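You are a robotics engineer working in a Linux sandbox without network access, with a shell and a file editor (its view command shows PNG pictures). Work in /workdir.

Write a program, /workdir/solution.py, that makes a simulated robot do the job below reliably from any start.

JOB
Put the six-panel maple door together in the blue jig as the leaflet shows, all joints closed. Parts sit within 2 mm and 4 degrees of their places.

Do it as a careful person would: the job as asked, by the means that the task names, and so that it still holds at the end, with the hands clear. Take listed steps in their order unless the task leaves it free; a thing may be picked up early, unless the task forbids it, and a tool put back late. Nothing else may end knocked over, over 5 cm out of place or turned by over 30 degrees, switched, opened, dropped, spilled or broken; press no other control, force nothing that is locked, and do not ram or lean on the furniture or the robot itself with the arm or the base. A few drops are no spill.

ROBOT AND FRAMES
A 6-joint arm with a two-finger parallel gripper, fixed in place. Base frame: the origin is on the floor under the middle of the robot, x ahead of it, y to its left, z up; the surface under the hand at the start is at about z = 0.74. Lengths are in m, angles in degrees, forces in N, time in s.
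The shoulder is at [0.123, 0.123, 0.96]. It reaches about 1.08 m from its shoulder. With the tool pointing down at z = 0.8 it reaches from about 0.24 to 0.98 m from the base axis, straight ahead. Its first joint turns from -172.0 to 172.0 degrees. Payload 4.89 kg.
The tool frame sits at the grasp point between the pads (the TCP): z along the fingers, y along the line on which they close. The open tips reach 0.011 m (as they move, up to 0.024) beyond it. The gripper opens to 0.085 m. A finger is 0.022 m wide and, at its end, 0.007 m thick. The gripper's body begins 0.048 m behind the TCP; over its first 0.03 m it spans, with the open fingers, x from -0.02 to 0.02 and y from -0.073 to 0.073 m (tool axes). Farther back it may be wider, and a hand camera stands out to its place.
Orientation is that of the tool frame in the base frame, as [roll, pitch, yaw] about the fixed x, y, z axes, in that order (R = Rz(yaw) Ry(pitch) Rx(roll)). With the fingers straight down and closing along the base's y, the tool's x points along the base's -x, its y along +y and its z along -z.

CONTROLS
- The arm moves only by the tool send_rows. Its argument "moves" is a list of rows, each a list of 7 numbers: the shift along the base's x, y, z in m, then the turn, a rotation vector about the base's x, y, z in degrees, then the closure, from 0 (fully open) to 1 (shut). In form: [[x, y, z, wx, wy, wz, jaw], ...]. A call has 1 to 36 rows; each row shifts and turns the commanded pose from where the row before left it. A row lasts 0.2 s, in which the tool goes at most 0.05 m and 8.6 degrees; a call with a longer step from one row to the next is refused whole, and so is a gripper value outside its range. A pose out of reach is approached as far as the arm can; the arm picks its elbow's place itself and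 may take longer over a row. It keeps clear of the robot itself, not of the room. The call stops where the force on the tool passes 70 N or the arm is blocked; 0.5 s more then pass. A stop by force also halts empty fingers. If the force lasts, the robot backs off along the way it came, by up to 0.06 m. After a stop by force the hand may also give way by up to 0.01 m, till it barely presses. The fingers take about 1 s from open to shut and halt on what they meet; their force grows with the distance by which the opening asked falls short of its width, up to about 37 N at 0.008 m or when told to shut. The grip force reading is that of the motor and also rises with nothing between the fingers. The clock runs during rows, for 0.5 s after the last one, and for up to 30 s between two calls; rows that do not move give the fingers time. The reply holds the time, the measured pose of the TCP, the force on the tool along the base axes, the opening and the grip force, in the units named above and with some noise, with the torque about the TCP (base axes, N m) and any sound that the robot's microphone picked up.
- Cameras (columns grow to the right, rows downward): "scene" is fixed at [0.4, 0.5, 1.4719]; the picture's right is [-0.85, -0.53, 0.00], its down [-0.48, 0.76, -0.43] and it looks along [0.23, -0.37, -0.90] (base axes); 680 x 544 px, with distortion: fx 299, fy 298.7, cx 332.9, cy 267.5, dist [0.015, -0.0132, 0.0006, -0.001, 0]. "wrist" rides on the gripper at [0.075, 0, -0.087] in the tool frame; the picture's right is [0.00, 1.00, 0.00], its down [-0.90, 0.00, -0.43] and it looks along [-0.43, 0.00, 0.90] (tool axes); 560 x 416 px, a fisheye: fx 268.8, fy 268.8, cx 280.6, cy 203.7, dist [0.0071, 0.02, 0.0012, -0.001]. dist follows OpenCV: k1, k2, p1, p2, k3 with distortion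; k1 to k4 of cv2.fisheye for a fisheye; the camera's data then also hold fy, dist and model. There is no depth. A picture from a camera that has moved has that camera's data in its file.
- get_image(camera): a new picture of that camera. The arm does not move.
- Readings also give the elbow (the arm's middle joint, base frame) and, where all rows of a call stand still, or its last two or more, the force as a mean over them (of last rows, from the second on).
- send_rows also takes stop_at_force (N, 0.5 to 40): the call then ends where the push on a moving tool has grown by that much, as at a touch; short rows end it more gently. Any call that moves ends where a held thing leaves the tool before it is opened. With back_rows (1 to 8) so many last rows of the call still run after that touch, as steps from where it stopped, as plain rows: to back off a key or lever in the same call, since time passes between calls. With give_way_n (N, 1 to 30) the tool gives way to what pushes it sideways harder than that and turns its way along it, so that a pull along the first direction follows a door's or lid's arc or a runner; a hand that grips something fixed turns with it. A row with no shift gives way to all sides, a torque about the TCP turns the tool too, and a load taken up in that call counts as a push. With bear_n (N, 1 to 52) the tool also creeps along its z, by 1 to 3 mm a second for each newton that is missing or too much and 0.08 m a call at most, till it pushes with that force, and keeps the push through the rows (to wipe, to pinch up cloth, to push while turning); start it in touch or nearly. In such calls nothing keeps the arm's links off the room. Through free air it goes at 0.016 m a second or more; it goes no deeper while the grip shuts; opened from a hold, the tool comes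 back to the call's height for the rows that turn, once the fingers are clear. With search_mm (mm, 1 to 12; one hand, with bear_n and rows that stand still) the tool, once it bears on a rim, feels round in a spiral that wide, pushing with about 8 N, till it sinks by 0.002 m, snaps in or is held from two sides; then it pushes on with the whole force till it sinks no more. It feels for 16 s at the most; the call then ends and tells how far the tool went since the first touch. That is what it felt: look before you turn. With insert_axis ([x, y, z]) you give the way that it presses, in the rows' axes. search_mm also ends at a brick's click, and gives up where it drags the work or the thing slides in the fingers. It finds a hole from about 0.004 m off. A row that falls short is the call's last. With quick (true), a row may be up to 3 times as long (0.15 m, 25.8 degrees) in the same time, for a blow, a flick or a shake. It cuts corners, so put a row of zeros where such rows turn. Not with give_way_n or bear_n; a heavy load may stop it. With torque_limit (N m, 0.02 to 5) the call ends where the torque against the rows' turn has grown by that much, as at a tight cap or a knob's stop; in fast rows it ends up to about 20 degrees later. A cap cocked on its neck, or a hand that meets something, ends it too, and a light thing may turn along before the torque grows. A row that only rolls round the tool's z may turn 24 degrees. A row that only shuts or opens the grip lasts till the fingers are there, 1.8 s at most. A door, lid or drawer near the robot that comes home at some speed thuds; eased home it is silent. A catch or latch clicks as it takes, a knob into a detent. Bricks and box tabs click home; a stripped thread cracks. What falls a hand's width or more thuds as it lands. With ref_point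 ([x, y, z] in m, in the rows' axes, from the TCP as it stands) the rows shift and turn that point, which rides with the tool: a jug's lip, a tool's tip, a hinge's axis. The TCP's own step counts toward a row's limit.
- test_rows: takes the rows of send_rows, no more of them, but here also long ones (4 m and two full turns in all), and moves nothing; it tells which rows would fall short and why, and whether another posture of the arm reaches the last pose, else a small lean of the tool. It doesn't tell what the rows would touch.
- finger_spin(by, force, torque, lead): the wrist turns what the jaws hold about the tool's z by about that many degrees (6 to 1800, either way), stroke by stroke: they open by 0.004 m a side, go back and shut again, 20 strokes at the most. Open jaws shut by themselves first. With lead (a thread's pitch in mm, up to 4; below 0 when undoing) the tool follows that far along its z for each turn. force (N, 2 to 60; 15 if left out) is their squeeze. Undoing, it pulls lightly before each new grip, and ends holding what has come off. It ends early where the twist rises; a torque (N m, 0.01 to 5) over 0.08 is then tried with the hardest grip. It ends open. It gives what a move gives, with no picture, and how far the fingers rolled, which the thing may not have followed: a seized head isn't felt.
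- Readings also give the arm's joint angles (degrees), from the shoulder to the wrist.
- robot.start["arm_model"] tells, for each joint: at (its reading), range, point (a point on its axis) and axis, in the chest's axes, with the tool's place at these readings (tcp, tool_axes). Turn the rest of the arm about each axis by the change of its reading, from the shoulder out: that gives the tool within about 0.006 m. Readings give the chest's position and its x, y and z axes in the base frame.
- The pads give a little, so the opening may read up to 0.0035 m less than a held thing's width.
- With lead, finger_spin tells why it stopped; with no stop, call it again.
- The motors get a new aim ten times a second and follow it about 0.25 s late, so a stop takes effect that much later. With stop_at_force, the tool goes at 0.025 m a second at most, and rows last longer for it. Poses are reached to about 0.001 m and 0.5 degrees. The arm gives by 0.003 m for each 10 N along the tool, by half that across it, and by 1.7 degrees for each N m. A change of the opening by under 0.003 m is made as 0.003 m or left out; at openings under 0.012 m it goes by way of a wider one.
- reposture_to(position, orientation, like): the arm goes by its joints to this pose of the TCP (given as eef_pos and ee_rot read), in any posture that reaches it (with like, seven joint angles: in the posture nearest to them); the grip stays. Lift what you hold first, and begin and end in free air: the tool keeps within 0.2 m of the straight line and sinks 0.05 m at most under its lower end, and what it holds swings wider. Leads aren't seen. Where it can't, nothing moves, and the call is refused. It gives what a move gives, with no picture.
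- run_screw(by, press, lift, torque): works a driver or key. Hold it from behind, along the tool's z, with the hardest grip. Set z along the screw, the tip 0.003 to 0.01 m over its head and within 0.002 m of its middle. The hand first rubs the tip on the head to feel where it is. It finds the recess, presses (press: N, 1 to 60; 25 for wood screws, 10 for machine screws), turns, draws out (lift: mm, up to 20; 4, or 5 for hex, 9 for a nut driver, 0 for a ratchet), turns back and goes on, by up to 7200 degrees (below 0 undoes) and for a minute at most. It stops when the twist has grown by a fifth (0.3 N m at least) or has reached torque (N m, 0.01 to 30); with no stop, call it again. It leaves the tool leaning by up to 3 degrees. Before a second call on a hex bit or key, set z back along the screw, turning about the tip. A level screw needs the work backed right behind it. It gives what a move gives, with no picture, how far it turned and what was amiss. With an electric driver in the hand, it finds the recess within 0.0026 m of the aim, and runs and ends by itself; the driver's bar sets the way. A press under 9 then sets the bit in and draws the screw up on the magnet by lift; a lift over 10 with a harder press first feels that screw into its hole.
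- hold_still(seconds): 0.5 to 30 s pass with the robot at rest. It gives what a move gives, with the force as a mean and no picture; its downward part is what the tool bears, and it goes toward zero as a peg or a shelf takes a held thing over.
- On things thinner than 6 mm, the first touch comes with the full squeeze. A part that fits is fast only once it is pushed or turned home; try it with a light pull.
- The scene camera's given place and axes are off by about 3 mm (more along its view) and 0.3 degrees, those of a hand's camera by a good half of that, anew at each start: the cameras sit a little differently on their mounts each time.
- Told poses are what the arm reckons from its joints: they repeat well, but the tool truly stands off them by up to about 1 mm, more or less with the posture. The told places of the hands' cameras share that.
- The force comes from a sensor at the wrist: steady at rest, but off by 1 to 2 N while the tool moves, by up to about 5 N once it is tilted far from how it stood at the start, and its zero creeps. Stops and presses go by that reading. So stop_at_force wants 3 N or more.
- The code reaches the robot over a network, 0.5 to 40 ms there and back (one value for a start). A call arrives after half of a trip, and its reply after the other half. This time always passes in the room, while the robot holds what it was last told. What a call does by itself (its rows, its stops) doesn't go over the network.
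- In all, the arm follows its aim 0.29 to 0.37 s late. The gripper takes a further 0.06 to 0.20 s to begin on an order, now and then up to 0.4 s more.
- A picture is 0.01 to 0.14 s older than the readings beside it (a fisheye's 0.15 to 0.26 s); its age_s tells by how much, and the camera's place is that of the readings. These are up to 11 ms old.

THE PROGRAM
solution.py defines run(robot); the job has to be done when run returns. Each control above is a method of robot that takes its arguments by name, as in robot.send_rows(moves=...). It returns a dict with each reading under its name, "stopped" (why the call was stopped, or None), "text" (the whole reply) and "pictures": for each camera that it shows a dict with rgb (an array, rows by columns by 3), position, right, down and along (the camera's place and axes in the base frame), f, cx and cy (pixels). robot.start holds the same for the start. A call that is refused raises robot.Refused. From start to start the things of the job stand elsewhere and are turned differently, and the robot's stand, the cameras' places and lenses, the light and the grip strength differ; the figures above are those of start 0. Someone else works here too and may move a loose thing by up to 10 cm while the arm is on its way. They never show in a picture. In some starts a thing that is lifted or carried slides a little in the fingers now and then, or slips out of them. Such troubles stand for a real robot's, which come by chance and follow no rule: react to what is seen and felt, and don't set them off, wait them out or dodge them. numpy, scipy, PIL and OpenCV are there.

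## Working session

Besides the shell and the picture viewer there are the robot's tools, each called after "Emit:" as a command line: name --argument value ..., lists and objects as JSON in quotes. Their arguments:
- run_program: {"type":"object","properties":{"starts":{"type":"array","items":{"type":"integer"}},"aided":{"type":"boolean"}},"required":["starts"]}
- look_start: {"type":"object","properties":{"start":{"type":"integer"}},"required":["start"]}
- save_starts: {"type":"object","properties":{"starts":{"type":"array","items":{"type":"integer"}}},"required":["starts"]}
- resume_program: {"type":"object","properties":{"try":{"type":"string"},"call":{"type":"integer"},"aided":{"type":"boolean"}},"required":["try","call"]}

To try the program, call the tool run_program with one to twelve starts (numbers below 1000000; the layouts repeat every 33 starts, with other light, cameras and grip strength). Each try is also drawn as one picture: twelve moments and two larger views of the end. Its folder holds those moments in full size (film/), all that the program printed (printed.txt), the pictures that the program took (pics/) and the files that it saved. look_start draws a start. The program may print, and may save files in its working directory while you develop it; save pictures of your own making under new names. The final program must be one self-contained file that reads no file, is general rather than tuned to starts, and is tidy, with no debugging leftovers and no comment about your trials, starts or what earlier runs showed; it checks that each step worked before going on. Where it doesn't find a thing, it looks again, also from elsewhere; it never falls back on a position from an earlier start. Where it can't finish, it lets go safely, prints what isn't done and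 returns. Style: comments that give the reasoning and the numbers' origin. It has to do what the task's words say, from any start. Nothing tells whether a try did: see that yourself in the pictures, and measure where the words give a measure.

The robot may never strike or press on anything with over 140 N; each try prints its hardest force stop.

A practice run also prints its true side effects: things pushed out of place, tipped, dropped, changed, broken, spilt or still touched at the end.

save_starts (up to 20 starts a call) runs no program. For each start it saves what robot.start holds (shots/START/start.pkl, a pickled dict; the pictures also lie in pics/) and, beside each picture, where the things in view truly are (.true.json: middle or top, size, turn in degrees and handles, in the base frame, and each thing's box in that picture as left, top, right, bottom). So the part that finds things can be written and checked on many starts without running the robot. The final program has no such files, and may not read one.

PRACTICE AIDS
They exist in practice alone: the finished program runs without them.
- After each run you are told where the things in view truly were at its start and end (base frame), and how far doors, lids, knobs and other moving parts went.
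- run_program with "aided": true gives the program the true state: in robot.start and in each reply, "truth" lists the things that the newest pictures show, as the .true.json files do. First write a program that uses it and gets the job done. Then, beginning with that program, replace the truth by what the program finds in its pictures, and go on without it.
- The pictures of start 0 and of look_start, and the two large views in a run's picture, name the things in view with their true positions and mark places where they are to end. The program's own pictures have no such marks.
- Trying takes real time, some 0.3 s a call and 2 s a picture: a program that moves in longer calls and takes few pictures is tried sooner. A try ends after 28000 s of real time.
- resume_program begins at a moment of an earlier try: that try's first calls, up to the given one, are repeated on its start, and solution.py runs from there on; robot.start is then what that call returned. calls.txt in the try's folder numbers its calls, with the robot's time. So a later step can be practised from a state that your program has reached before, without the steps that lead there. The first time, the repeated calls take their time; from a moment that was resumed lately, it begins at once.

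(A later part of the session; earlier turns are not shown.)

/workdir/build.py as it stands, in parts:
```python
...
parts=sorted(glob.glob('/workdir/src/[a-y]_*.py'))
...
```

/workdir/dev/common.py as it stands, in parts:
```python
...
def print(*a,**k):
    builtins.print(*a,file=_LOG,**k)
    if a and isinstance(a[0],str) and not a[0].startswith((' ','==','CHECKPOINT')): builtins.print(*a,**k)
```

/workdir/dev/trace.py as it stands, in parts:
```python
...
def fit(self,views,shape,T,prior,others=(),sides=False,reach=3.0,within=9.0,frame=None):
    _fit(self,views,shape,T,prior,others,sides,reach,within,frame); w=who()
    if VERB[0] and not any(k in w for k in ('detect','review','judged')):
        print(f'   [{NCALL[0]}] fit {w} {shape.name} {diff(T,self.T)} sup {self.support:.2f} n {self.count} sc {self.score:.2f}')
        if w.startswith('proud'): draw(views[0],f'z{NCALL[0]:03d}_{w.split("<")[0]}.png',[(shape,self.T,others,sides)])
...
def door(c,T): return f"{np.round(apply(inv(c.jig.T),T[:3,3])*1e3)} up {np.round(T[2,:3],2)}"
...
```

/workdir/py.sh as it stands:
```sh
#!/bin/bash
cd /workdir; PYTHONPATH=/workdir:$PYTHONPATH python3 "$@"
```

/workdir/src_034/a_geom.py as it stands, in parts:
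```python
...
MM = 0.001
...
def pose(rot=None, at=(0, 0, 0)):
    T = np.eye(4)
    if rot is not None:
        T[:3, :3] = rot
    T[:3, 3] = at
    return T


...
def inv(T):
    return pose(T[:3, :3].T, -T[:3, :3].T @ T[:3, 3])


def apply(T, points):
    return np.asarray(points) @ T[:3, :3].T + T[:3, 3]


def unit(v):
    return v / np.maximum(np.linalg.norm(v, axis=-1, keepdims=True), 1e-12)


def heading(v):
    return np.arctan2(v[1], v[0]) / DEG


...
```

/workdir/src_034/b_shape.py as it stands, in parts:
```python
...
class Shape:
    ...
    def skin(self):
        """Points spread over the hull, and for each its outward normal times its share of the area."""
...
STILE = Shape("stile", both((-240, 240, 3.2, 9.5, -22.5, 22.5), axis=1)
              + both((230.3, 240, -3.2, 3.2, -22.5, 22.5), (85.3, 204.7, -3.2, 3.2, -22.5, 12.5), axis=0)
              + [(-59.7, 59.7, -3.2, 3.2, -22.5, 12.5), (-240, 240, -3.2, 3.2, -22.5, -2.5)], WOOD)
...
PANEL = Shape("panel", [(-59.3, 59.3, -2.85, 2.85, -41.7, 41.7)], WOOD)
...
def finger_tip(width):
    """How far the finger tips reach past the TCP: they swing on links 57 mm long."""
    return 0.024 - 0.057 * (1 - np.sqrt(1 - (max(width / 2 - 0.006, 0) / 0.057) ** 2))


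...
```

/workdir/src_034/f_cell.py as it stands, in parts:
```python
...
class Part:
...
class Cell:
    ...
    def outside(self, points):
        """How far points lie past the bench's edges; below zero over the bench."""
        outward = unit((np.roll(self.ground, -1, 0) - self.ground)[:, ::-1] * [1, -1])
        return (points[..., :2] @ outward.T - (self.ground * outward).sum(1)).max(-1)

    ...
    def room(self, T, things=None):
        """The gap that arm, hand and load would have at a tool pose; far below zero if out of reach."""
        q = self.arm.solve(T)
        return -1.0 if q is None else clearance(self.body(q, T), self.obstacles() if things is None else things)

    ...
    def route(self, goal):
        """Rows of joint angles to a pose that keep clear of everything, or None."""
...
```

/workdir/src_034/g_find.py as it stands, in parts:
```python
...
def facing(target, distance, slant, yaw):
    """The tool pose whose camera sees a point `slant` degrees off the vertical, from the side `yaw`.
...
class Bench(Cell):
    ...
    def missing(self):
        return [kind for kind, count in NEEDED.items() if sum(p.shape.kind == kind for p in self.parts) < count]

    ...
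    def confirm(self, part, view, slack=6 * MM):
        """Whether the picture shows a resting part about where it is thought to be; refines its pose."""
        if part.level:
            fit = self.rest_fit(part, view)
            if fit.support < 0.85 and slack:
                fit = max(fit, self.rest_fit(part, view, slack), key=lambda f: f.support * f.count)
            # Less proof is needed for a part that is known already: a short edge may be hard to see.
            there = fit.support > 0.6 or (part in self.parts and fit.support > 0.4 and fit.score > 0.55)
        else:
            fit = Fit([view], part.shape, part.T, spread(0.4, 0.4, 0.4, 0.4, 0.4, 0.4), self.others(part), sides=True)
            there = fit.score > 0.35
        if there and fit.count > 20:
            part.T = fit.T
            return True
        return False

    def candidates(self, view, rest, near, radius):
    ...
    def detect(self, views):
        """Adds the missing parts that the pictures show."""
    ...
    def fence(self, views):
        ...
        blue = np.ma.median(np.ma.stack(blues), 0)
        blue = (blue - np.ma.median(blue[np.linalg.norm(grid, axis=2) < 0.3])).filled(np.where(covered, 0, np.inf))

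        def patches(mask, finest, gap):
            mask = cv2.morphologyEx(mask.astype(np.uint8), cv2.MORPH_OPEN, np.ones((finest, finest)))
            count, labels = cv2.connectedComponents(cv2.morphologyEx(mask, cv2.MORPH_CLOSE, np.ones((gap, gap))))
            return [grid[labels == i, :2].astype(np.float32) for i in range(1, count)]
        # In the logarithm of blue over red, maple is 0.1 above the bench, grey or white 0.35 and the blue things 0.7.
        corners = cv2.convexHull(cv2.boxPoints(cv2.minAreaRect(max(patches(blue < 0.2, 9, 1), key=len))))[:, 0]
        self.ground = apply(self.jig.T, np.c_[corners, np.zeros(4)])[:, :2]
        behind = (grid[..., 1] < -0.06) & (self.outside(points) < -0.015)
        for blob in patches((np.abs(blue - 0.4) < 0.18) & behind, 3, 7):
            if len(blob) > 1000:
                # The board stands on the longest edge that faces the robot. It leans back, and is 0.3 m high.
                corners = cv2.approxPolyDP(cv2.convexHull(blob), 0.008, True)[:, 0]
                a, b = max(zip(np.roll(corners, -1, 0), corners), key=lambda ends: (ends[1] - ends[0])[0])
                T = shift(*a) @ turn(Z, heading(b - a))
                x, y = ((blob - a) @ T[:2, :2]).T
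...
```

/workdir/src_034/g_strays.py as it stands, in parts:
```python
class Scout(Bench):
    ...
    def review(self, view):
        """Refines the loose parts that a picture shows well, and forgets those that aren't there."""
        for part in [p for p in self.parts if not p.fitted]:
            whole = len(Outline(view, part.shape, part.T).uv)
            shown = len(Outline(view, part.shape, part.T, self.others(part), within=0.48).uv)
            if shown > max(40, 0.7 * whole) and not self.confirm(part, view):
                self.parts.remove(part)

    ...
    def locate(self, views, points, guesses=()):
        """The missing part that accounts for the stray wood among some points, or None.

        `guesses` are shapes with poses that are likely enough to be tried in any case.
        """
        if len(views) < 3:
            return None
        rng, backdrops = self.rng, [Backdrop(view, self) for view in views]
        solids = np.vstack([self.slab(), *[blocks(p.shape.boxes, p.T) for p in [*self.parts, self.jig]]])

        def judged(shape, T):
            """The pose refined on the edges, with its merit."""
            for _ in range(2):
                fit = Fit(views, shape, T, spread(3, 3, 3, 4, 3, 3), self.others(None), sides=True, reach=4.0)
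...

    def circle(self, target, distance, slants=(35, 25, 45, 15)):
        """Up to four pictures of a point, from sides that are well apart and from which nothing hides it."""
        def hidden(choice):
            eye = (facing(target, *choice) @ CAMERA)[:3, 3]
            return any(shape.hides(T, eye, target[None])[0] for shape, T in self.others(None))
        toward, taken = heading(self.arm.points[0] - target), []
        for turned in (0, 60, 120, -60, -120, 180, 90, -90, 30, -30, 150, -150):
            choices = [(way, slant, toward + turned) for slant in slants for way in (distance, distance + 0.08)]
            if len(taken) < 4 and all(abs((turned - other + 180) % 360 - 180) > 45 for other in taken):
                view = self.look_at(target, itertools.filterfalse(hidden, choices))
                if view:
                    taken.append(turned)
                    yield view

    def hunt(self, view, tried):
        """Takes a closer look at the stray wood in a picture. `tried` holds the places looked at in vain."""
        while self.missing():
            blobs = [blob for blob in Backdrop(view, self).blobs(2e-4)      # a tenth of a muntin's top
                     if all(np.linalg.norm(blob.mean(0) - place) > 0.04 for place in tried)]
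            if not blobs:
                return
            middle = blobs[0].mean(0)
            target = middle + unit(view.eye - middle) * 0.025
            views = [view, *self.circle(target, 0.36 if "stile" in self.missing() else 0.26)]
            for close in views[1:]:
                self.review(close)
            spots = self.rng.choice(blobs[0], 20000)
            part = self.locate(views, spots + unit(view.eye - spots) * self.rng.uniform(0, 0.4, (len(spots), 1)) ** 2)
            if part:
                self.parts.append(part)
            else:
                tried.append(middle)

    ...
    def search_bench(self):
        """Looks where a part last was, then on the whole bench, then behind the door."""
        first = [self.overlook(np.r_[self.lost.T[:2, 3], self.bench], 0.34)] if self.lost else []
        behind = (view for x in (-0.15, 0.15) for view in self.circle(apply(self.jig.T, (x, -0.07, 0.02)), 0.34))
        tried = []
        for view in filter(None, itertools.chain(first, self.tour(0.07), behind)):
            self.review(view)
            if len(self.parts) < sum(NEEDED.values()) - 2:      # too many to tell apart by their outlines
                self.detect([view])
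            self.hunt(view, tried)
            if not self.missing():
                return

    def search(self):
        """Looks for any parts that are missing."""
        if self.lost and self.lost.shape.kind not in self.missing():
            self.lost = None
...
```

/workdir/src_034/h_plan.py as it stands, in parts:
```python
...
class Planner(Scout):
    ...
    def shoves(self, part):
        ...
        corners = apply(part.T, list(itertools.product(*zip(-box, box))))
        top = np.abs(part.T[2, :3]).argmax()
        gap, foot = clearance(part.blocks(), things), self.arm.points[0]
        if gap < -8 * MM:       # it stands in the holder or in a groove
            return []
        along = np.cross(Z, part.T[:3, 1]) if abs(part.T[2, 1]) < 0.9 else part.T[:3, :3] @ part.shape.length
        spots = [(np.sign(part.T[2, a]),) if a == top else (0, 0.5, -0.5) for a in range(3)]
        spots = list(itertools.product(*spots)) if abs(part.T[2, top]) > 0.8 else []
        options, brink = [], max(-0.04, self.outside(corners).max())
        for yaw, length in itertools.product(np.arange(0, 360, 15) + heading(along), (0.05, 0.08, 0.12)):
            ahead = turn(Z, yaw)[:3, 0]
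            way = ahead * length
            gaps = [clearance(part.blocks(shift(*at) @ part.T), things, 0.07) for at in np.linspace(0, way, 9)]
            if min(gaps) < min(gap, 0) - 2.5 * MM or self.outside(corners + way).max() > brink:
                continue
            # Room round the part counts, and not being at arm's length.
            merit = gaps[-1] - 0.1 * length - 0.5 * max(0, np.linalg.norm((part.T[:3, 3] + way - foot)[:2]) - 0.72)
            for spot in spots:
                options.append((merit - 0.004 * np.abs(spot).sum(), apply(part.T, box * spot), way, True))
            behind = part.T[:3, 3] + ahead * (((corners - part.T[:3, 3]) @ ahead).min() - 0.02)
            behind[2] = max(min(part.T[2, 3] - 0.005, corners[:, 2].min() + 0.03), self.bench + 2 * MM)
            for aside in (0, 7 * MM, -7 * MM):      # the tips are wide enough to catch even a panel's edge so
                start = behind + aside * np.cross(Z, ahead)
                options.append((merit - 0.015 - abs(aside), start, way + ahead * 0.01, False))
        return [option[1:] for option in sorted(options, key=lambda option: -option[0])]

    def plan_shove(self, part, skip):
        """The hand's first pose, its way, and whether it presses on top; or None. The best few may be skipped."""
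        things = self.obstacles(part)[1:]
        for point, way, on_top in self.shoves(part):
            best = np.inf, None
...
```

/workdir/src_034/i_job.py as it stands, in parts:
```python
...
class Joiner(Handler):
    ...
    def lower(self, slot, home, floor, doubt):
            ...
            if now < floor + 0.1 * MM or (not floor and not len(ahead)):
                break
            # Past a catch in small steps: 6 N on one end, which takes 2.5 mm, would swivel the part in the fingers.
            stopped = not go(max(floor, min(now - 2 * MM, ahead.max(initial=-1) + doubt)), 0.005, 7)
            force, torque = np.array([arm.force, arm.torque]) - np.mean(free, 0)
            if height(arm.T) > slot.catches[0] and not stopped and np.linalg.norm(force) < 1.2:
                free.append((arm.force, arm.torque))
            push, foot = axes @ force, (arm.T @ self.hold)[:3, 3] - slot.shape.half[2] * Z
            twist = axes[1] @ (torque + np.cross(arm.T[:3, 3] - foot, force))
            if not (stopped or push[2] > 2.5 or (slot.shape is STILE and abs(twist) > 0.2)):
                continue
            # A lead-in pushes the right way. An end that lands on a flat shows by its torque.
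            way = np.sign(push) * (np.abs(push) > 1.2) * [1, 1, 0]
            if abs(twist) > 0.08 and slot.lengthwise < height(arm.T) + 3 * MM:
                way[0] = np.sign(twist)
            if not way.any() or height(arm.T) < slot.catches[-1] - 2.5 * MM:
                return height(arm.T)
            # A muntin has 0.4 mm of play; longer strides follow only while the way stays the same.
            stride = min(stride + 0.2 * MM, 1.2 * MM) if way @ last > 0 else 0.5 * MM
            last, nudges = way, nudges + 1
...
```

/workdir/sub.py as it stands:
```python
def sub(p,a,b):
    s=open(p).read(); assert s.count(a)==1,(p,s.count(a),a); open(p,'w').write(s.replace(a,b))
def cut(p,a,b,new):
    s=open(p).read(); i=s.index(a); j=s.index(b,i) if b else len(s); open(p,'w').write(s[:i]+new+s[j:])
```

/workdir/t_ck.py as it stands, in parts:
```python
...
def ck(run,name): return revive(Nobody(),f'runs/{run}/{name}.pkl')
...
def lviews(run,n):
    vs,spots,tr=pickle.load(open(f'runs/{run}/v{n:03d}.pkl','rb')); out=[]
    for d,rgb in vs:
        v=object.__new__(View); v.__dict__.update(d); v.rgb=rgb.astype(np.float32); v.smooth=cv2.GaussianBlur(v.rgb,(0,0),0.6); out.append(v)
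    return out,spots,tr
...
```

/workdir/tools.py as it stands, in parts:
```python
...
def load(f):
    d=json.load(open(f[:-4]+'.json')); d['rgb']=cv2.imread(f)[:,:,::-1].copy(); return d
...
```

```bash
cd /workdir && cat > /tmp/e.py <<'E'
from sub import *
p='src/g_find.py'
sub(p,"""        corners = cv2.convexHull(cv2.boxPoints(cv2.minAreaRect(max(patches(blue < 0.2, 9, 1), key=len))))[:, 0]
""","""        # What stands on the bench, or a glare, may cut its brown into several patches.
        brown = np.vstack([patch for patch in patches(blue < 0.2, 9, 1) if len(patch) > 1000])
        corners = cv2.convexHull(cv2.boxPoints(cv2.minAreaRect(brown)))[:, 0]
""")
sub(p,'''"""Whether the picture shows a resting part about where it is thought to be; refines its pose."""''',
 '''"""Whether a picture shows a resting part about where it is thought to be (None: unclear). Refines its pose."""''')
sub(p,"""            part.T = fit.T
            return True
        return False
""","""            part.T = fit.T
            return True
        return None if fit.score > 0.4 else False
""")
p='src/g_strays.py'
sub(p,"and not self.confirm(part, view):\n                self.parts.remove(part)","and self.confirm(part, view) is False:\n                self.parts.remove(part)")
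sub(p,"if len(views) < 3:","if len(views) < 2:")
cut(p,"        toward, taken = heading(self.arm.points[0] - target), []","    def hunt(",'''        toward, taken = heading(self.arm.points[0] - target), []
        sides = 0, 60, 120, -60, -120, 180, 90, -90, 30, -30, 150, -150
        # At the limit of the arm's reach, sides that are closer together and longer ways have to do.
        for (count, least, longer), turned in itertools.product(((4, 45, (0, 0.08)), (3, 20, (0, 0.08, 0.16))), sides):
            if len(taken) < count and all(abs((turned - other + 180) % 360 - 180) > least for other in taken):
                choices = [(distance + more, slant, toward + turned) for slant in slants for more in longer]
                view = self.look_at(target, itertools.filterfalse(hidden, choices))
                if view:
                    taken.append(turned)
                    yield view

''')
sub(p,"slants=(35, 25, 45, 15)","slants=(35, 25, 45, 15, 55)")
sub(p,"""        tried = []
        for view in filter(""","""        tried, views = [], []
        for view in filter(""")
sub(p,"""            if not self.missing():
                return

    def search(self):""","""            if not self.missing():
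                return
            views.append(view)
        self.detect(views)      # where its colour is washed out, a part may still show by its edges

    def search(self):""")
p='src/h_plan.py'
sub(p,"""        options, brink = [], max(-0.04, self.outside(corners).max())
""","""        skin, normals = apply(part.T, part.shape.skin[0]), unit(part.shape.skin[1]) @ part.T[:3, :3].T
        options, brink = [], max(-0.04, self.outside(corners).max())
""")
sub(p,"""                options.append((merit - 0.015 - abs(aside), start, way + ahead * 0.01, False))
""","""                options.append((merit - 0.015 - abs(aside), start, way + ahead * 0.01, False))
            # A part that leans on the door offers only its ends. Pushed aslant, an end follows the tips by friction.
            for i in self.rng.permutation(np.flatnonzero(normals @ ahead < -0.8))[:8]:
                start = skin[i] + unit(normals[i] * [1, 1, 0]) * 0.016 + np.cross(Z, ahead) * self.rng.normal() * 5 * MM
                start[2] = max(start[2] - 4 * MM, self.bench + 2 * MM)
                options.append((merit - 0.04 + 0.1 * (start[2] - self.bench), start, way, False))
""")
p='src/i_job.py'
sub(p,"""            twist = axes[1] @ (torque + np.cross(arm.T[:3, 3] - foot, force))
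            if not (stopped or push[2] > 2.5 or (slot.shape is STILE and abs(twist) > 0.2)):
                continue
""","""            _, twist, spin = axes @ (torque + np.cross(arm.T[:3, 3] - foot, force))
            # A light touch at a stile's end shows only in the torque; a lead-in there also turns it aside.
            perched = slot.shape is STILE and abs(twist) > 0.2 and abs(spin) < abs(twist) / 4
            if not (stopped or push[2] > 2.5 or perched):
                continue
""")
E
./py.sh /tmp/e.py && python3 build.py && awk 'length>120{print FILENAME": "FNR": "length}' src/*.py
cat > /tmp/a.py <<'E'
from t_gr import *
run='034_start172'; c=ck(run,'l576'); p=Part(PANEL,pickle.load(open('/tmp/lean.pkl','rb')),False,True); c.parts.append(p); D=inv(c.jig.T)
for skip in (0,2):
    t0=time.time(); r=c.plan_shove(p,skip)
    print(r and (np.round(apply(D@r[0],(0,0,finger_tip(0)))*1e3),np.round((D@r[0])[:3,2],2),np.round((D@r[0])[:3,0],2),np.round(D[:3,:3]@r[1]*1e3),r[2]),time.time()-t0)
run='034_start168'; c=ck(run,'l111'); vs,spots,tr=lviews(run,111)
p=c.locate(vs,spots); print(p and (door(c,p.T),p.level,p.T[:3,3]*1e3))
def look_at(target,choices):
    for ch in choices:
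        g=facing(target,*ch)
        if c.room(g)>0.012 and c.route(g) is not None: return ch
c.look_at=look_at
for x,y in ((.487,.028),(.6,-.05),(.6,.2),(-.6,-.2),(-.6,.2),(-.3,-.35)):
    print(x,y,[tuple(np.round(v,2).tolist()) for v in c.circle(apply(c.jig.T,(x,y,0.03)),0.26)])
E
./py.sh /tmp/a.py
```

```text
2167 lines
(array([-103.,   21.,   95.]), array([ 0.35, -0.74, -0.57]), array([ 0.24, -0.52,  0.82]), array([109.,  51.,  -0.]), False) 46.49993395805359
(array([-101.,   21.,   74.]), array([ 0.35, -0.74, -0.57]), array([ 0.24, -0.52,  0.82]), array([109.,  51.,  -0.]), False) 50.75666832923889
('[488.  27.  10.] up [ 0.  1. -0.]', np.True_, array([762.56, 738.34, 749.4 ]))
0.487 0.028 [(0.26, 35.0, -133.6), (0.34, 55.0, -73.6), (0.34, 55.0, -193.6)]
0.6 -0.05 [(0.34, 45.0, -132.54), (0.34, 55.0, -102.54), (0.34, 55.0, -162.54)]
0.6 0.2 [(0.26, 35.0, -121.94), (0.26, 55.0, -61.94), (0.26, 55.0, -181.94)]
-0.6 -0.2 [(0.26, 35.0, 159.38), (0.34, 45.0, 219.38), (0.34, 45.0, 99.38)]
-0.6 0.2 [(0.26, 35.0, 146.57), (0.26, 35.0, 206.57), (0.26, 35.0, 266.57), (0.26, 35.0, 86.57)]
-0.3 -0.35 [(0.26, 45.0, 177.36), (0.34, 45.0, 207.36), (0.34, 45.0, 147.36)]
```

```bash
cd /workdir && ls && wc -l src/*.py && ls dev && cat build.py && cat dev/drop.py dev/e8.py dev/e5.py
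```

```text
ba.py
build.py
dev
ev.sh
ev2.sh
lib.py
log.sh
low.sh
meas.py
mont.py
pics
py.sh
res.sh
runs
shots
solution.py
src
src_022
src_025
src_026
src_028
src_033
src_033b
src_034
start0
stats.py
sub.py
t_arm.py
t_cal.py
t_ck.py
t_col.py
t_col2.py
t_col3.py
t_col4.py
t_det.py
t_det2.py
t_det3.py
t_drop.py
t_face.py
t_fence.py
t_fence2.py
t_fence3.py
t_find.py
t_flat.py
t_gr.py
t_gr2.py
t_gr3.py
t_hold.py
t_hold2.py
t_hold3.py
t_hold4.py
t_hold5.py
t_hold6.py
t_hold7.py
t_hold8.py
t_hold9.py
t_jig.py
t_m.py
t_m2.py
t_mask.py
t_mun.py
t_nudge.py
t_one.py
t_plan.py
t_plan2.py
t_plan3.py
t_plan4.py
t_prep.py
t_prof.py
t_reach.py
t_rep.py
t_rev.py
t_route.py
t_sh.py
t_sh2.py
t_sh3.py
t_stray.py
t_sw.py
t_top.py
t_view.py
tools.py
trace.txt
view
   110 src/a_geom.py
   149 src/b_shape.py
    57 src/c_view.py
   174 src/d_fit.py
    96 src/d_silhouette.py
   178 src/e_arm.py
   164 src/f_cell.py
   251 src/g_find.py
   163 src/g_strays.py
   328 src/h_plan.py
   497 src/i_job.py
  2167 total
common.py
drop.py
e1.py
e2.py
e3.py
e4.py
e5.py
e6.py
e7.py
e8.py
e9.py
r.py
trace.py
x1.py
x2.py
x3.py
import sys,glob
parts=sorted(glob.glob('/workdir/src/[a-y]_*.py'))
src=''.join(open(p).read() for p in parts)
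if len(sys.argv)>1:
    for n in ['common','trace']+sys.argv[1:]: src+='\n\n'+open(f'/workdir/dev/{n}.py').read()
compile(src,'solution','exec')
open('/workdir/solution.py','w').write(src); print(len(src.splitlines()),'lines')
class Dropped(Exception): pass
FUSE=[None]; RNG=[None]; RAISE=[False]
_cget=Counter.__getattr__
def cget(s,k):
    g=_cget(s,k)
    if k!='send_rows': return g
    def h(moves,**o):
        if CELL[0].held is None: FUSE[0]=None
        if FUSE[0] is None or moves[0][6]<1:
            return g(moves=moves,**o)
        n=int(FUSE[0]/0.2)
        if n>=len(moves):
            FUSE[0]=max(0,FUSE[0]-0.2*len(moves)-0.6); return g(moves=moves,**o)
        FUSE[0]=None; jaw=max(0,1-(CELL[0].arm.width+0.006)/OPEN)
        rows=[list(m) for m in moves[:n+2]]
        for m in rows[n:]: m[6]=jaw
        g(moves=rows)
        r=dict(g(moves=[[0,0,0,0,0,0,1]])); r['stopped']='the held thing left the tool'
        print(f'   [{NCALL[0]}] DROP',CELL[0].held.shape.name,'at',r['eef_pos'])
        if RAISE[0]: CELL[0].arm.read(r); CELL[0].arm.aim=CELL[0].arm.T; raise Dropped()
        return r
    return h
Counter.__getattr__=cget
_carry=Handler.carry; ARM=[None]
def carry(self,poses,**o):
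    if ARM[0] is not None and 'pick' in who(2): FUSE[0],ARM[0]=ARM[0],None
    _carry(self,poses,**o)
Handler.carry=carry
# emulated slips at chosen steps; a time over 100 means: that long after the last approach begins
_pick8=Handler.pick; PLAN=[None]; LATE=[None]
def pick8(self,plan):
    if PLAN[0] is None:
        rng=np.random.default_rng(int(abs(self.jig.T[:2,3].sum())*1e6))
        PLAN[0]={int(i):round(rng.uniform(0.6,8.0) if rng.random()>late else 100+rng.uniform(0,2.5),1) for i,late in CHOOSE(rng)}; print('  SLIPS',PLAN[0])
    t=PLAN[0].pop(STEP[0],None); ARM[0]=t if t and t<100 else None; LATE[0]=t-100 if t and t>=100 else None
    _pick8(self,plan)
Handler.pick=pick8
CHOOSE=lambda rng:[(0,0.1),(rng.choice([1,2,3,4,5,6,7,11,12,13]),0.5),(rng.choice([8,9,10,14,14]),0.5)]
_deep8=Joiner.deepest
def deep8(self,*a):
    if LATE[0] is not None: FUSE[0],LATE[0]=LATE[0],None
    return _deep8(self,*a)
Joiner.deepest=deep8
_lower8=Joiner.lower
def lower8(self,*a):
    FUSE[0]=None; return _lower8(self,*a)
Joiner.lower=lower8
_lg8=Handler.let_go
def lg8(self):
    FUSE[0]=None; _lg8(self)
Handler.let_go=lg8
logged(Joiner,'regrip',lambda c,p:'')
logged(Scout,'search_door',lambda c:np.round(apply(inv(c.jig.T),c.lost.T[:3,3])*1e3))
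def go_on(c):
    for i,slot in enumerate(s for step in c.steps for s in step):
        if slot.part: continue
        checkpoint(c,f'c{i}'); print('==',i,slot.name); STEP[0]=i
        if i==1: c.keep_at(c.fetch_muntins)
        c.keep_at(c.put_in,slot)
    c.stand_down()
    print('DONE')
STEP=[0]
def guarded(f):
    try: f()
    except Exception as e:
        import traceback; traceback.print_exc(file=_LOG); print('FAILED',repr(e),'at call',NCALL[0])
        if isinstance(e,Trouble): CELL[0].stand_down()
def run(robot):
    def f():
        c=begin(robot); c.survey(); print('   missing',c.missing(),'mount',diff(np.eye(4),c.mount),show(c.jig.T))
        go_on(c)
    guarded(f)
```

```bash
cd /workdir && cat src/i_job.py
```

```text
# ---------------------------------------------------------------- taking and setting down

class Handler(Planner):
    """Takes parts up, sets them down, and shoves those that it can't take."""

    def __init__(self, robot):
        super().__init__(robot)
        self.origin, self.first_hold = None, None       # where the held part lay, and how it first sat in the fingers
        self.fumbles, self.shoved = 0, 0                # failed grips, and shoves, since a part last came up

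    def aim_with(self, goal, point, height):
        """Moves a point that rides with the tool to a height over its goal, and corrects by the readings.

        The arm lands up to a millimetre and half a degree off its aim, but it reads its pose far better.
        """
        arm = self.arm
        arm.line(lifted(goal @ inv(point), height), still=2)
        for _ in range(2):
            error = (goal[:3, 3] - (arm.T @ point)[:3, 3]) * [1, 1, 0]
            if np.linalg.norm(error) > 0.6 * MM:
                arm.line(shift(*0.8 * error) @ arm.aim, still=2)

    def verify(self, part, view, expected):
        """Makes sure that a picture which shows a part's place shows the part there."""
        shown = len(Outline(view, part.shape, part.T, self.others(part), sides=not part.level).uv) > 40
        if shown and not self.confirm(part, view):
            self.forget(part)
            raise Trouble(f"a {part.shape.kind} is not where it was")
        way, angle = apart(expected, part.T)
        if way > 6 * MM or angle > 4:
            raise Trouble(f"a {part.shape.kind} has been moved")

    def straddle(self, tool):
        """Gets the fingers round a panel's width, which leaves them only 1 mm a side.

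        The hand comes down rolled, with one finger 4 mm beside the panel and the other above it. The
        first pushes the panel along a little, and the second is then sure to clear it.
        """
        def leaning(side, gap=3 * MM, roll=6.0):
            tip = shift(0, side * OPEN / 2, finger_tip(OPEN))
            return tool @ shift(0, side * gap) @ tip @ turn(X, side * roll) @ inv(tip)
        arm, up, things = self.arm, upward(tool), self.obstacles()[1:]
        side = max((-1, 1), key=lambda side: self.room(shift(*up * 0.008) @ leaning(side), things))
        arm.line(shift(*up * 0.009) @ leaning(side), step=0.008, still=2)
        arm.line(shift(*up * -0.003) @ leaning(side), step=0.0008, still=1, stop_at_force=3.5)
        height = (arm.T - leaning(side))[:3, 3] @ up
        if height > 3 * MM:         # it has come down on the panel
            return False
        ways = [leaning(side), leaning(side, -2.5 * MM), leaning(side, -2.5 * MM, 0)]
        return all(arm.line(shift(*up * (height + 0.8 * MM)) @ T, step=0.002, stop_at_force=10) for T in ways)

    def pick(self, plan):
        """Takes a resting part and lifts it clear of its neighbours."""
        arm, part, expected = self.arm, plan.part, plan.part.T
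        width = thickness(part.shape, plan.square)

        def over(way):
            return shift(*upward(part.T @ plan.grip) * way) @ part.T @ plan.grip
        self.fumbles += 1
        view = self.overlook(part.T[:3, 3], 0.3) if part.shape is STILE else None
        if view:            # only a look across a stile shows both its ends
            self.verify(part, view, expected)
        arm.grip(plan.opening)
        self.travel(over(HOVER))
        self.verify(part, self.look(), expected)
        arm.line(over(0.03), still=2)
        self.verify(part, self.look(), expected)
        reached = self.straddle(over(0)) if width > 0.08 else arm.line(over(0), step=0.004, still=1, stop_at_force=6)
        if reached:
            arm.grip(0)
        # The pads give by up to 3.5 mm.
        if not reached or not -3.5 * MM < arm.width - width < 1.5 * MM + plan.opening / 10:
            arm.grip(plan.opening)
            arm.line(over(HOVER), step=0.015, still=2)
            self.forget(part)
            raise Trouble(f"a {part.shape.kind} could not be gripped")
        # The pads centre the part and square it; along them it stays where it was.
        hold = inv(plan.square)
        hold[[0, 2], 3] += (inv(arm.T) @ part.T - inv(plan.grip))[[0, 2], 3]
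        hold = turn(Y, numbers(inv(arm.T) @ part.T @ plan.grip)[4] / DEG) @ hold
        self.held, self.origin, self.hold, self.first_hold = part, arm.T @ hold, hold, hold
        arm.least_width, things = width - 3.5 * MM, self.obstacles()[1:]
        up = max((Z, upward(arm.T)),
                 key=lambda up: min(self.room(shift(*up * way) @ arm.T, things) for way in (0.02, HOVER)))
        self.carry([shift(*up * way) @ arm.aim for way in (0.003, 0.008, 0.015, 0.025, 0.04, HOVER)])
        self.fumbles = self.shoved = 0

    def carry(self, poses, **options):
        if not self.arm.send(poses, still=2, **options):
            raise Trouble(f"the arm was stopped: {self.arm.stopped}")

    def check_hold(self):
        """A picture in which the held part's pose in the fingers has been measured.

        It may have swivelled between the pads, or slid along them the way that gravity has pulled.
        """
        view, part = self.look(), self.held
        others, first = self.others(part), view.tool @ self.first_hold
        pulls = [heading(-T[2, 2::-2]) for T in (self.origin @ inv(self.first_hold), view.tool) if abs(T[2, 1]) < 0.95]
        pads, fan = view.tool @ shift(0, 0, 0.01) @ turn(Y, np.mean(pulls)), np.sin(np.ptp(pulls) / 2 * DEG)

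        def fitted(start, *prior):
            return Fit([view], part.shape, start, np.r_[spread(*prior), 0.2], others, sides=True, frame=pads)

        def merit(fit):
            across, _, down, _, swivel, _ = numbers(inv(pads) @ fit.T @ inv(first) @ pads) / spread(1, 1, 1, 1, 1, 1)
            astray = max(0, abs(across) - 1.5 * fan * max(down, 0))
            return fit.evidence - (abs(down) + abs(swivel)) / 10 - astray ** 2 / 4
        kept = fitted(part.T, 0.5, 0.3, 0.5, 0.4, 0.5, 0.4)
        ranges = {0: span(12 * MM * fan + MM, MM), 2: span(12 * MM, 1.5 * MM) + 9 * MM, 4: span(3 * DEG, 0.5 * DEG)}
        starts = [kept.T]
        for T, angle in itertools.product((first, kept.T), span(12, 6)):
            swivelled = pads @ turn(Y, angle) @ inv(pads) @ T
            starts += best_shifts(view, part.shape, swivelled, ranges, 3, others, True, pads)
        slid = max((fitted(start, 0.6 + 3 * fan, 0.3, 3, 0.3, 3, 0.3) for start in starts), key=merit)
        part.T = (slid if merit(slid) > merit(kept) + 1 else kept).T
        self.hold = inv(view.tool) @ part.T
        return view

    def let_go(self):
        arm = self.arm
        arm.grip(loosened(arm.width, arm.T))
        self.held = None
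        if abs(arm.T[2, 1]) > 0.5:      # a finger is under the part, and must slide out
            self.withdraw(-arm.T[:3, 2])
        else:
            self.withdraw()

    def set_down(self, T):
        """Sets the held part down by feel. Unless it then stands squarely, it has to be found again."""
        arm, part = self.arm, self.held
        self.travel(lifted(T @ inv(self.hold), HOVER))
        self.check_hold()
        arm.line(lifted(T @ inv(self.hold), 0.015), step=0.01)
        arm.line(lifted(T @ inv(self.hold), -0.004), step=0.002, still=1, stop_at_force=5)
        part.T, part.strayed = T, True
        part.level = np.abs(T[2, :3]).max() > 0.9999 and abs((arm.T @ self.hold - T)[2, 3]) < 5 * MM
        self.let_go()
        if not part.level:
            self.forget(part)

    def put_back(self):
        """Empties the fingers after a mishap."""
        arm, part, least = self.arm, self.held, self.arm.least_width
        arm.grip(0)
        if arm.width > least:
            arm.least_width = least
            self.check_hold()
            self.withdraw(Z)        # its lower end may be in a groove
            self.set_down(self.origin)
        else:
            part.T, self.held = arm.T @ self.hold, None
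            self.forget(part)
            self.withdraw()

    def move_over(self, part, slot, planned=()):
        """Moves a part on the bench to where it can go straight to a place. False if it can't be done."""
        plan = self.reach_for(part)
        there = self.free_place(part, plan.square, slot, planned) if plan else None
        if there is None:
            return False
        self.pick(plan)
        self.set_down(there)
        return True

    def shove(self, part):
        """Drags or pushes a part toward open bench with the shut fingers; then it has to be found again.

        False if it can't be done.
        """
        arm, plan = self.arm, self.plan_shove(part, self.shoved * (self.shoved - 1))
        self.fumbles, self.shoved = 0, self.shoved + 1 if plan else 0
        if plan is None:
            return False
        tool, way, on_top = plan
        arm.grip(0)
        far, close = closing_in(tool)
        self.travel(far)
        if arm.line(close, step=0.005, stop_at_force=4):
            arm.line(lifted(tool, -0.008 * on_top), step=0.0015, still=1, stop_at_force=4)
        if on_top:      # the tips grip wood better than the bench does
            arm.line(shift(*way) @ arm.aim, step=0.003, bear_n=4, insert_axis=[0, 0, -1])
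        else:
            arm.line(shift(*way + MM * Z) @ arm.aim, step=0.003, stop_at_force=10)
        arm.aim = arm.T
        self.withdraw()
        self.forget(part)
        return True


# ---------------------------------------------------------------- putting the door together

class Joiner(Handler):
    def hosts(self, slot):
        """The places of the parts that guide a part into its own place."""
        if slot.shape.kind == "rail":
            return self.steps[0]
        reach = slot.shape.half[0] + 0.03
        return [rail for rail in self.steps[1] if rail.part and abs(rail.at[0, 3] - slot.at[0, 3]) < reach]

    def target(self, slot, view=None):
        """Where a part belongs (door's axes), going by where its hosts really stand."""
        places, errors = [], []
        for host in self.hosts(slot):
            part = host.part
            if view:
                prior = spread(0.7, 0.7, 0.2, 0.2, 0.1, 0.1)
                fit = Fit([view], part.shape, part.T, prior, self.others(part), within=0.3)
                if fit.support > 0.5:
                    part.T = fit.T
            mouth = np.array([(slot if part.shape is STILE else host).at[0, 3], 0, host.at[2, 3] + part.shape.half[2]])
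            places.append(mouth[0] - slot.at[0, 3])
            errors.append(apply(inv(self.jig.T) @ part.T @ inv(host.at @ host.attitude), mouth) - mouth)
        if not places:
            return self.jig.T @ slot.at
        dx, dy, _ = np.mean(errors, 0)
        slope = np.dot(places, np.array(errors)[:, 1]) / (np.dot(places, places) + 0.01)
        return self.jig.T @ slot.at @ shift(dx, dy) @ turn(Z, slope / DEG)

    def lower(self, slot, home, floor, doubt):
        """Lowers the held part by feel, down to a height over its place. Returns the height it got to.

        It may hang lower in the fingers than is thought, by `doubt`.
        """
        arm, axes = self.arm, home[:3, :3].T
        free = [(arm.force, arm.torque)]        # what the sensor reads in free air

        def height(tool):
            return (tool @ self.hold)[2, 3] - home[2, 3]

        def go(to, step, limit):
            return arm.line(lifted(arm.aim, to - height(arm.aim)), step=step, still=2, stop_at_force=limit)

        last, stride, nudges = np.zeros(3), 0.0, 0
        while nudges < 14:
            now = height(arm.aim)
            ahead = slot.catches[slot.catches - doubt < now]
            if now < floor + 0.1 * MM or (not floor and not len(ahead)):
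                break
            # Past a catch in small steps: 6 N on one end, which takes 2.5 mm, would swivel the part in the fingers.
            stopped = not go(max(floor, min(now - 2 * MM, ahead.max(initial=-1) + doubt)), 0.005, 7)
            force, torque = np.array([arm.force, arm.torque]) - np.mean(free, 0)
            if height(arm.T) > slot.catches[0] and not stopped and np.linalg.norm(force) < 1.2:
                free.append((arm.force, arm.torque))
            push, foot = axes @ force, (arm.T @ self.hold)[:3, 3] - slot.shape.half[2] * Z
            _, twist, spin = axes @ (torque + np.cross(arm.T[:3, 3] - foot, force))
            # A light touch at a stile's end shows only in the torque; a lead-in there also turns it aside.
            perched = slot.shape is STILE and abs(twist) > 0.2 and abs(spin) < abs(twist) / 4
            if not (stopped or push[2] > 2.5 or perched):
                continue
            # A lead-in pushes the right way. An end that lands on a flat shows by its torque.
            way = np.sign(push) * (np.abs(push) > 1.2) * [1, 1, 0]
            if abs(twist) > 0.08 and slot.lengthwise < height(arm.T) + 3 * MM:
                way[0] = np.sign(twist)
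            if not way.any() or height(arm.T) < slot.catches[-1] - 2.5 * MM:
                return height(arm.T)
            # A muntin has 0.4 mm of play; longer strides follow only while the way stays the same.
            stride = min(stride + 0.2 * MM, 1.2 * MM) if way @ last > 0 else 0.5 * MM
            last, nudges = way, nudges + 1
            clear = lifted(arm.aim, height(arm.T) + 2 * MM - height(arm.aim))      # or the host would be dragged along
            arm.send([clear, clear, shift(*axes.T @ way * stride) @ clear], still=1)
        # It is pressed home. If nothing stops it, it has missed the groove.
        if not floor and nudges < 14 and go(-11 * MM, 0.0015, 7):
            return np.inf
        return height(arm.T)

    def deepest(self, slot, goal):
        """The least height over its place at which the held part can be let go, for the hand's sake."""
        tool, things = goal @ inv(self.hold), self.obstacles()[1:]
        for height in np.arange(*slot.release, 0.002):
            if self.strain_down([lifted(tool, height)], self.arm.width, things) < np.inf:
                return height
        raise Trouble(f"the hand has no room to set the {slot.name}")

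    def insert(self, plan):
        """Puts the held part in its place and lets go."""
        arm, slot, part = self.arm, plan.slot, self.held
        slot.attitude = plan.attitude
        entry, foot = slot.catches[0], shift(0, 0, -part.shape.half[2])
        # A part that the camera sees edge on shows best beside the door, against the blue plate.
        aside = shift(0, 0.022 + part.shape.half[1] if part.shape.kind in ("panel", "muntin") else 0, 0)

        def tool_at(place, height):
            return lifted(place @ plan.attitude, entry + height) @ inv(self.hold)
        self.travel(tool_at(self.target(slot) @ aside, ABOVE))
        for dx, dy in ((0, 0), (0, 0), (0, 1.5), (0, -1.5), (2.5, 0), (-2.5, 0)):
            self.carry(arm.steps(arm.aim, tool_at(self.target(slot) @ aside, 0.018), 0.01))
            home = self.target(slot, self.check_hold())
            floor = self.deepest(slot, home @ plan.attitude)
            doubt = 4.5 * MM + min(apart(self.first_hold, self.hold)[0] / 2, 5 * MM)      # more, if it has slid
            self.carry(arm.steps(arm.aim, tool_at(home, 0.014), 0.01))
            self.aim_with(home @ shift(dx * MM, dy * MM) @ foot, self.hold @ inv(plan.attitude) @ foot,
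                          entry + doubt + 2.5 * MM)
            # Once it is past its last catch, a part can't but go home.
            if self.lower(slot, home, floor, doubt) < max(floor + 3 * MM, slot.catches[-1] - 2.5 * MM):
                break
            self.carry(arm.steps(arm.aim, lifted(arm.aim, (home - arm.aim @ self.hold)[2, 3] + entry + 0.018), 0.008))
        else:
            raise Trouble(f"the {slot.name} doesn't go in")
        part.T, part.fitted, slot.part = home @ plan.attitude, True, part
        self.let_go()

    def regrip(self, plan):
        """Changes the hold on the lower stile from its width to its faces. Returns the new plan.

        It is laid on the jig's cheeks with its groove toward the robot. The hand slants down with
        one finger under its front edge, and the pads tip it up about its back edge as they shut.
        """
        part, slot, (_, thick, wide) = self.held, plan.slot, STILE.half
        edge = self.jig.T @ shift(0, -wide, 0.038)
        lying = shift(0, wide, thick) @ ABOUT @ turn(X, 90) @ plan.attitude
        self.set_down(edge @ lying)
        opening, things, options = 2 * (thick + 2 * wide * np.sin(30 * DEG) + 3 * MM), self.obstacles(part)[1:], []
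        for _, G in grasps(STILE)[:2]:
            square = inv(plan.attitude) @ G
            tool = edge @ turn(X, 30) @ lying @ square
            cost = self.strain([tool, tool @ shift(0, 0, -HOVER)], opening, things) + self.way_home(slot, G, things)
            options.append(Plan(cost, part, opening, inv(edge @ lying) @ tool, square, slot, plan.attitude))
        plan = min(options, key=lambda option: option.cost)
        if part not in self.parts or plan.cost == np.inf:
            raise Trouble("the lower stile can't be stood up")
        self.pick(plan)
        self.check_hold()       # it slides back by about 13 mm as it tips up
        return plan

    def adopt(self, slot):
        """Takes a part that has slipped from the fingers into its place for fitted."""
        home = self.jig.T @ slot.at
        for part in self.loose(slot.shape.kind) if slot.attitude is not None else []:
            T = inv(home) @ part.T
            square = np.abs(np.diag(T)).min() > 0.995
            if square and np.abs(T[:2, 3]).max() < 3 * MM and abs(T[2, 3]) < slot.catches[0] - 5 * MM:
                part.shape, part.T = slot.shape, lifted(home, T[2, 3]) @ slot.attitude
                part.known, part.fitted, slot.part = True, True, part
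                return

    def proud(self, slot):
        """How far a fitted part stands above its place at its two ends; None if it isn't seen there."""
        part, front = slot.part, heading(self.jig.T[:3, 1])
        home = self.jig.T @ slot.at
        for distances in ((0.24, 0.2, 0.28), (0.3, 0.34)):
            view = self.look_at(apply(home, (0, 0, part.shape.half[2] / 2)),
                                [(distance, slant, front + swerve) for swerve in (0, 25, -25)
                                 for distance in distances for slant in (50, 40, 60, 30)])
            if view is None:
                continue
            others, prior = self.others(part), spread(1, 0.4, 3, 0.2, 1, 0.2)
            fit = Fit([view], part.shape, part.T, prior, others, reach=4.0)
            if fit.support < 0.5:
                ranges = {2: span(0.012, 1.5 * MM), 4: span(0.009, 1.5 * MM) / part.shape.half[0]}
                fit = Fit([view], part.shape, best_shift(view, part.shape, part.T, ranges, others), prior, others)
            if fit.support >= 0.5:
                ends = np.outer([-1, 1], X) * part.shape.half
                return apply(inv(home) @ fit.T @ inv(slot.attitude), ends)[:, 2]
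        return None

    def press(self, slot, ends):
        """Pushes a fitted part's higher end down with the shut fingers. Returns the height that they felt."""
        arm, half = self.arm, slot.shape.half
        arm.grip(0)
        things = self.obstacles(slot.part)[1:]
        x = half[0] * (2 * ends.argmax() - 1) * (0.9 if slot.shape is STILE else 0.3)
        for tilt, yaw in itertools.product((0, 15, 30, 40), (90, 0, 180, -90)):
            touch = self.jig.T @ slot.at @ shift(x, 0, half[2]) @ turn(Z, yaw) @ fingers_at(0, 0, 0, tilt)
            if self.strain([lifted(touch, up) for up in (-0.002, 0.02, 0.04)], 0, things) < 4:
                self.travel(lifted(touch, 0.04))
                arm.line(lifted(touch, ends.max() + 0.006), step=0.01)
                arm.line(lifted(touch, -0.009), step=0.0015, still=1, stop_at_force=15)
                height = (arm.T - touch)[2, 3]
                arm.line(lifted(arm.aim, 0.04), step=0.015, still=1)
                return height
        return np.inf

    def inspect(self, slot):
        """Looks whether a part is home, and presses on an end that is not. If that fails, it counts as loose."""
        felt = np.full(2, np.inf)
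        for _ in range(4):
            ends = self.proud(slot)
            if ends is None:
                break
            ends[felt < 0.5 * MM] = 0       # touch is surer than sight
            if ends.max() < 1.5 * MM:
                return
            felt[ends.argmax()] = self.press(slot, ends)
        self.forget(slot.part)
        slot.part = None
        raise Trouble(f"the {slot.name} is not in its place")

    def choices(self, slot):
        """The loose parts that may do for a place, in the order in which to try them."""
        kind = slot.shape.kind
        if not all(p.known for p in self.loose(kind)):
            self.identify(kind)
        parts = [p for p in self.loose(kind) if p.shape is slot.shape or not p.known]
        if slot.shape is STILE:     # one is laid out groove up, the other groove down
            return sorted(parts, key=lambda p: -p.known * p.T[2, 2] * slot.attitudes[0][2, 2])[:1]
        # Strays come first, then the farthest: the fuller the jig, the less the arm can reach past it.
        foot = self.arm.points[0]
        return sorted(parts, key=lambda p: (not p.known, not p.strayed, -np.linalg.norm(p.T[:3, 3] - foot)))

    def prepare(self, slot):
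        """A plan for a place; or None, if a part first had to be moved over."""
        parts, loose = self.choices(slot), [p for p in self.parts if not p.fitted]
        way_in = blocks(slot.shape.hull + np.outer(Z, (0, 0.3)), self.jig.T @ slot.at)
        # A part that lies askew may be on the jig or on another part, so those come first, from the
        # top down. If the hand can't get at the part that is needed, its neighbours make room.
        askew = sorted((p for p in loose if not p.level), key=lambda p: -p.T[2, 3])
        near = [p for p in loose
                if parts and p not in parts + askew and clearance(p.blocks(), parts[0].blocks()) < 0.03]
        for group in filter(None, [*([p] for p in askew), parts, *([p] for p in near)]):
            for part in group if self.fumbles < 3 else []:
                plan = self.choose(slot, part) if part in parts and part.known else None
                if plan:
                    return plan
                places = [s for s in itertools.chain(*self.steps) if not s.part and s.shape.kind == part.shape.kind]
                # Panels in the holder make room for one another as they are used.
                if (part.strayed or part.shape is not PANEL or part in near) and self.move_over(
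                        part, slot if part in parts else places[-1]):
                    return None
            if self.shove(group[0]):
                return None
            if clearance(group[0].blocks(), way_in) < 0:
                parts = group
                break
        if not parts:
            raise Trouble(f"no {slot.shape.name} is to be seen")
        self.forget(parts[0])
        raise Trouble(f"the hand can't get at a {parts[0].shape.kind}")

    def fetch_muntins(self):
        """Brings over the muntins that the standing rails would put out of reach."""
        slot, rails = self.steps[3][1], [blocks(MIDDLE_RAIL.hull, self.jig.T @ rail.at) for rail in self.steps[1]]
        self.search()
        for part in self.loose("muntin"):
            if not self.choose(slot, part, rails, bound=4.5):
                self.move_over(part, slot, rails)

    def put_in(self, slot):
        for _ in range(8):
            if not slot.part:
                self.search()
                self.adopt(slot)
            plan = None if slot.part else self.prepare(slot)
            if plan:
                self.pick(plan)
                self.insert(self.regrip(plan) if self.needs_regrip(slot, plan.attitude @ plan.square) else plan)
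            if slot.part:
                return self.inspect(slot)
        raise Trouble(f"no {slot.shape.name} can be taken")

    def keep_at(self, task, *args):
        """Does a task, starting it afresh with empty fingers after a mishap, until the same one has come six times."""
        mishaps = []
        while True:
            try:
                if self.held:
                    self.put_back()
                return task(*args)
            except Trouble as trouble:
                mishaps.append(str(trouble)[:24])
                if mishaps.count(mishaps[-1]) == 6:
                    raise
                print(f"{trouble}; trying again")

    def build(self):
        self.keep_at(self.survey)
        for step in self.steps:
            if step is self.steps[1]:
                self.keep_at(self.fetch_muntins)
            for slot in step:
                self.keep_at(self.put_in, slot)

    def stand_down(self):
        """Leaves the hand empty and clear of everything."""
        arm = self.arm
        with contextlib.suppress(Trouble):
            if self.held:
                self.put_back()
        with contextlib.suppress(Trouble):
            if self.held:       # it couldn't be put back: it is lowered onto whatever is under it
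                arm.least_width = 0.0
                arm.line(lifted(arm.aim, self.bench - arm.aim[2, 3]), step=0.003, stop_at_force=5)
                self.let_go()
            self.withdraw()


def run(robot):
    joiner = Joiner(robot)
    try:
        joiner.build()
        print("The door is together, and each part was seen to be home.")
    except Trouble as trouble:
        left = [slot.name for step in joiner.steps for slot in step if not slot.part]
        print(f"Given up: {trouble}. Not done: {', '.join(left)}.")
    joiner.stand_down()
```

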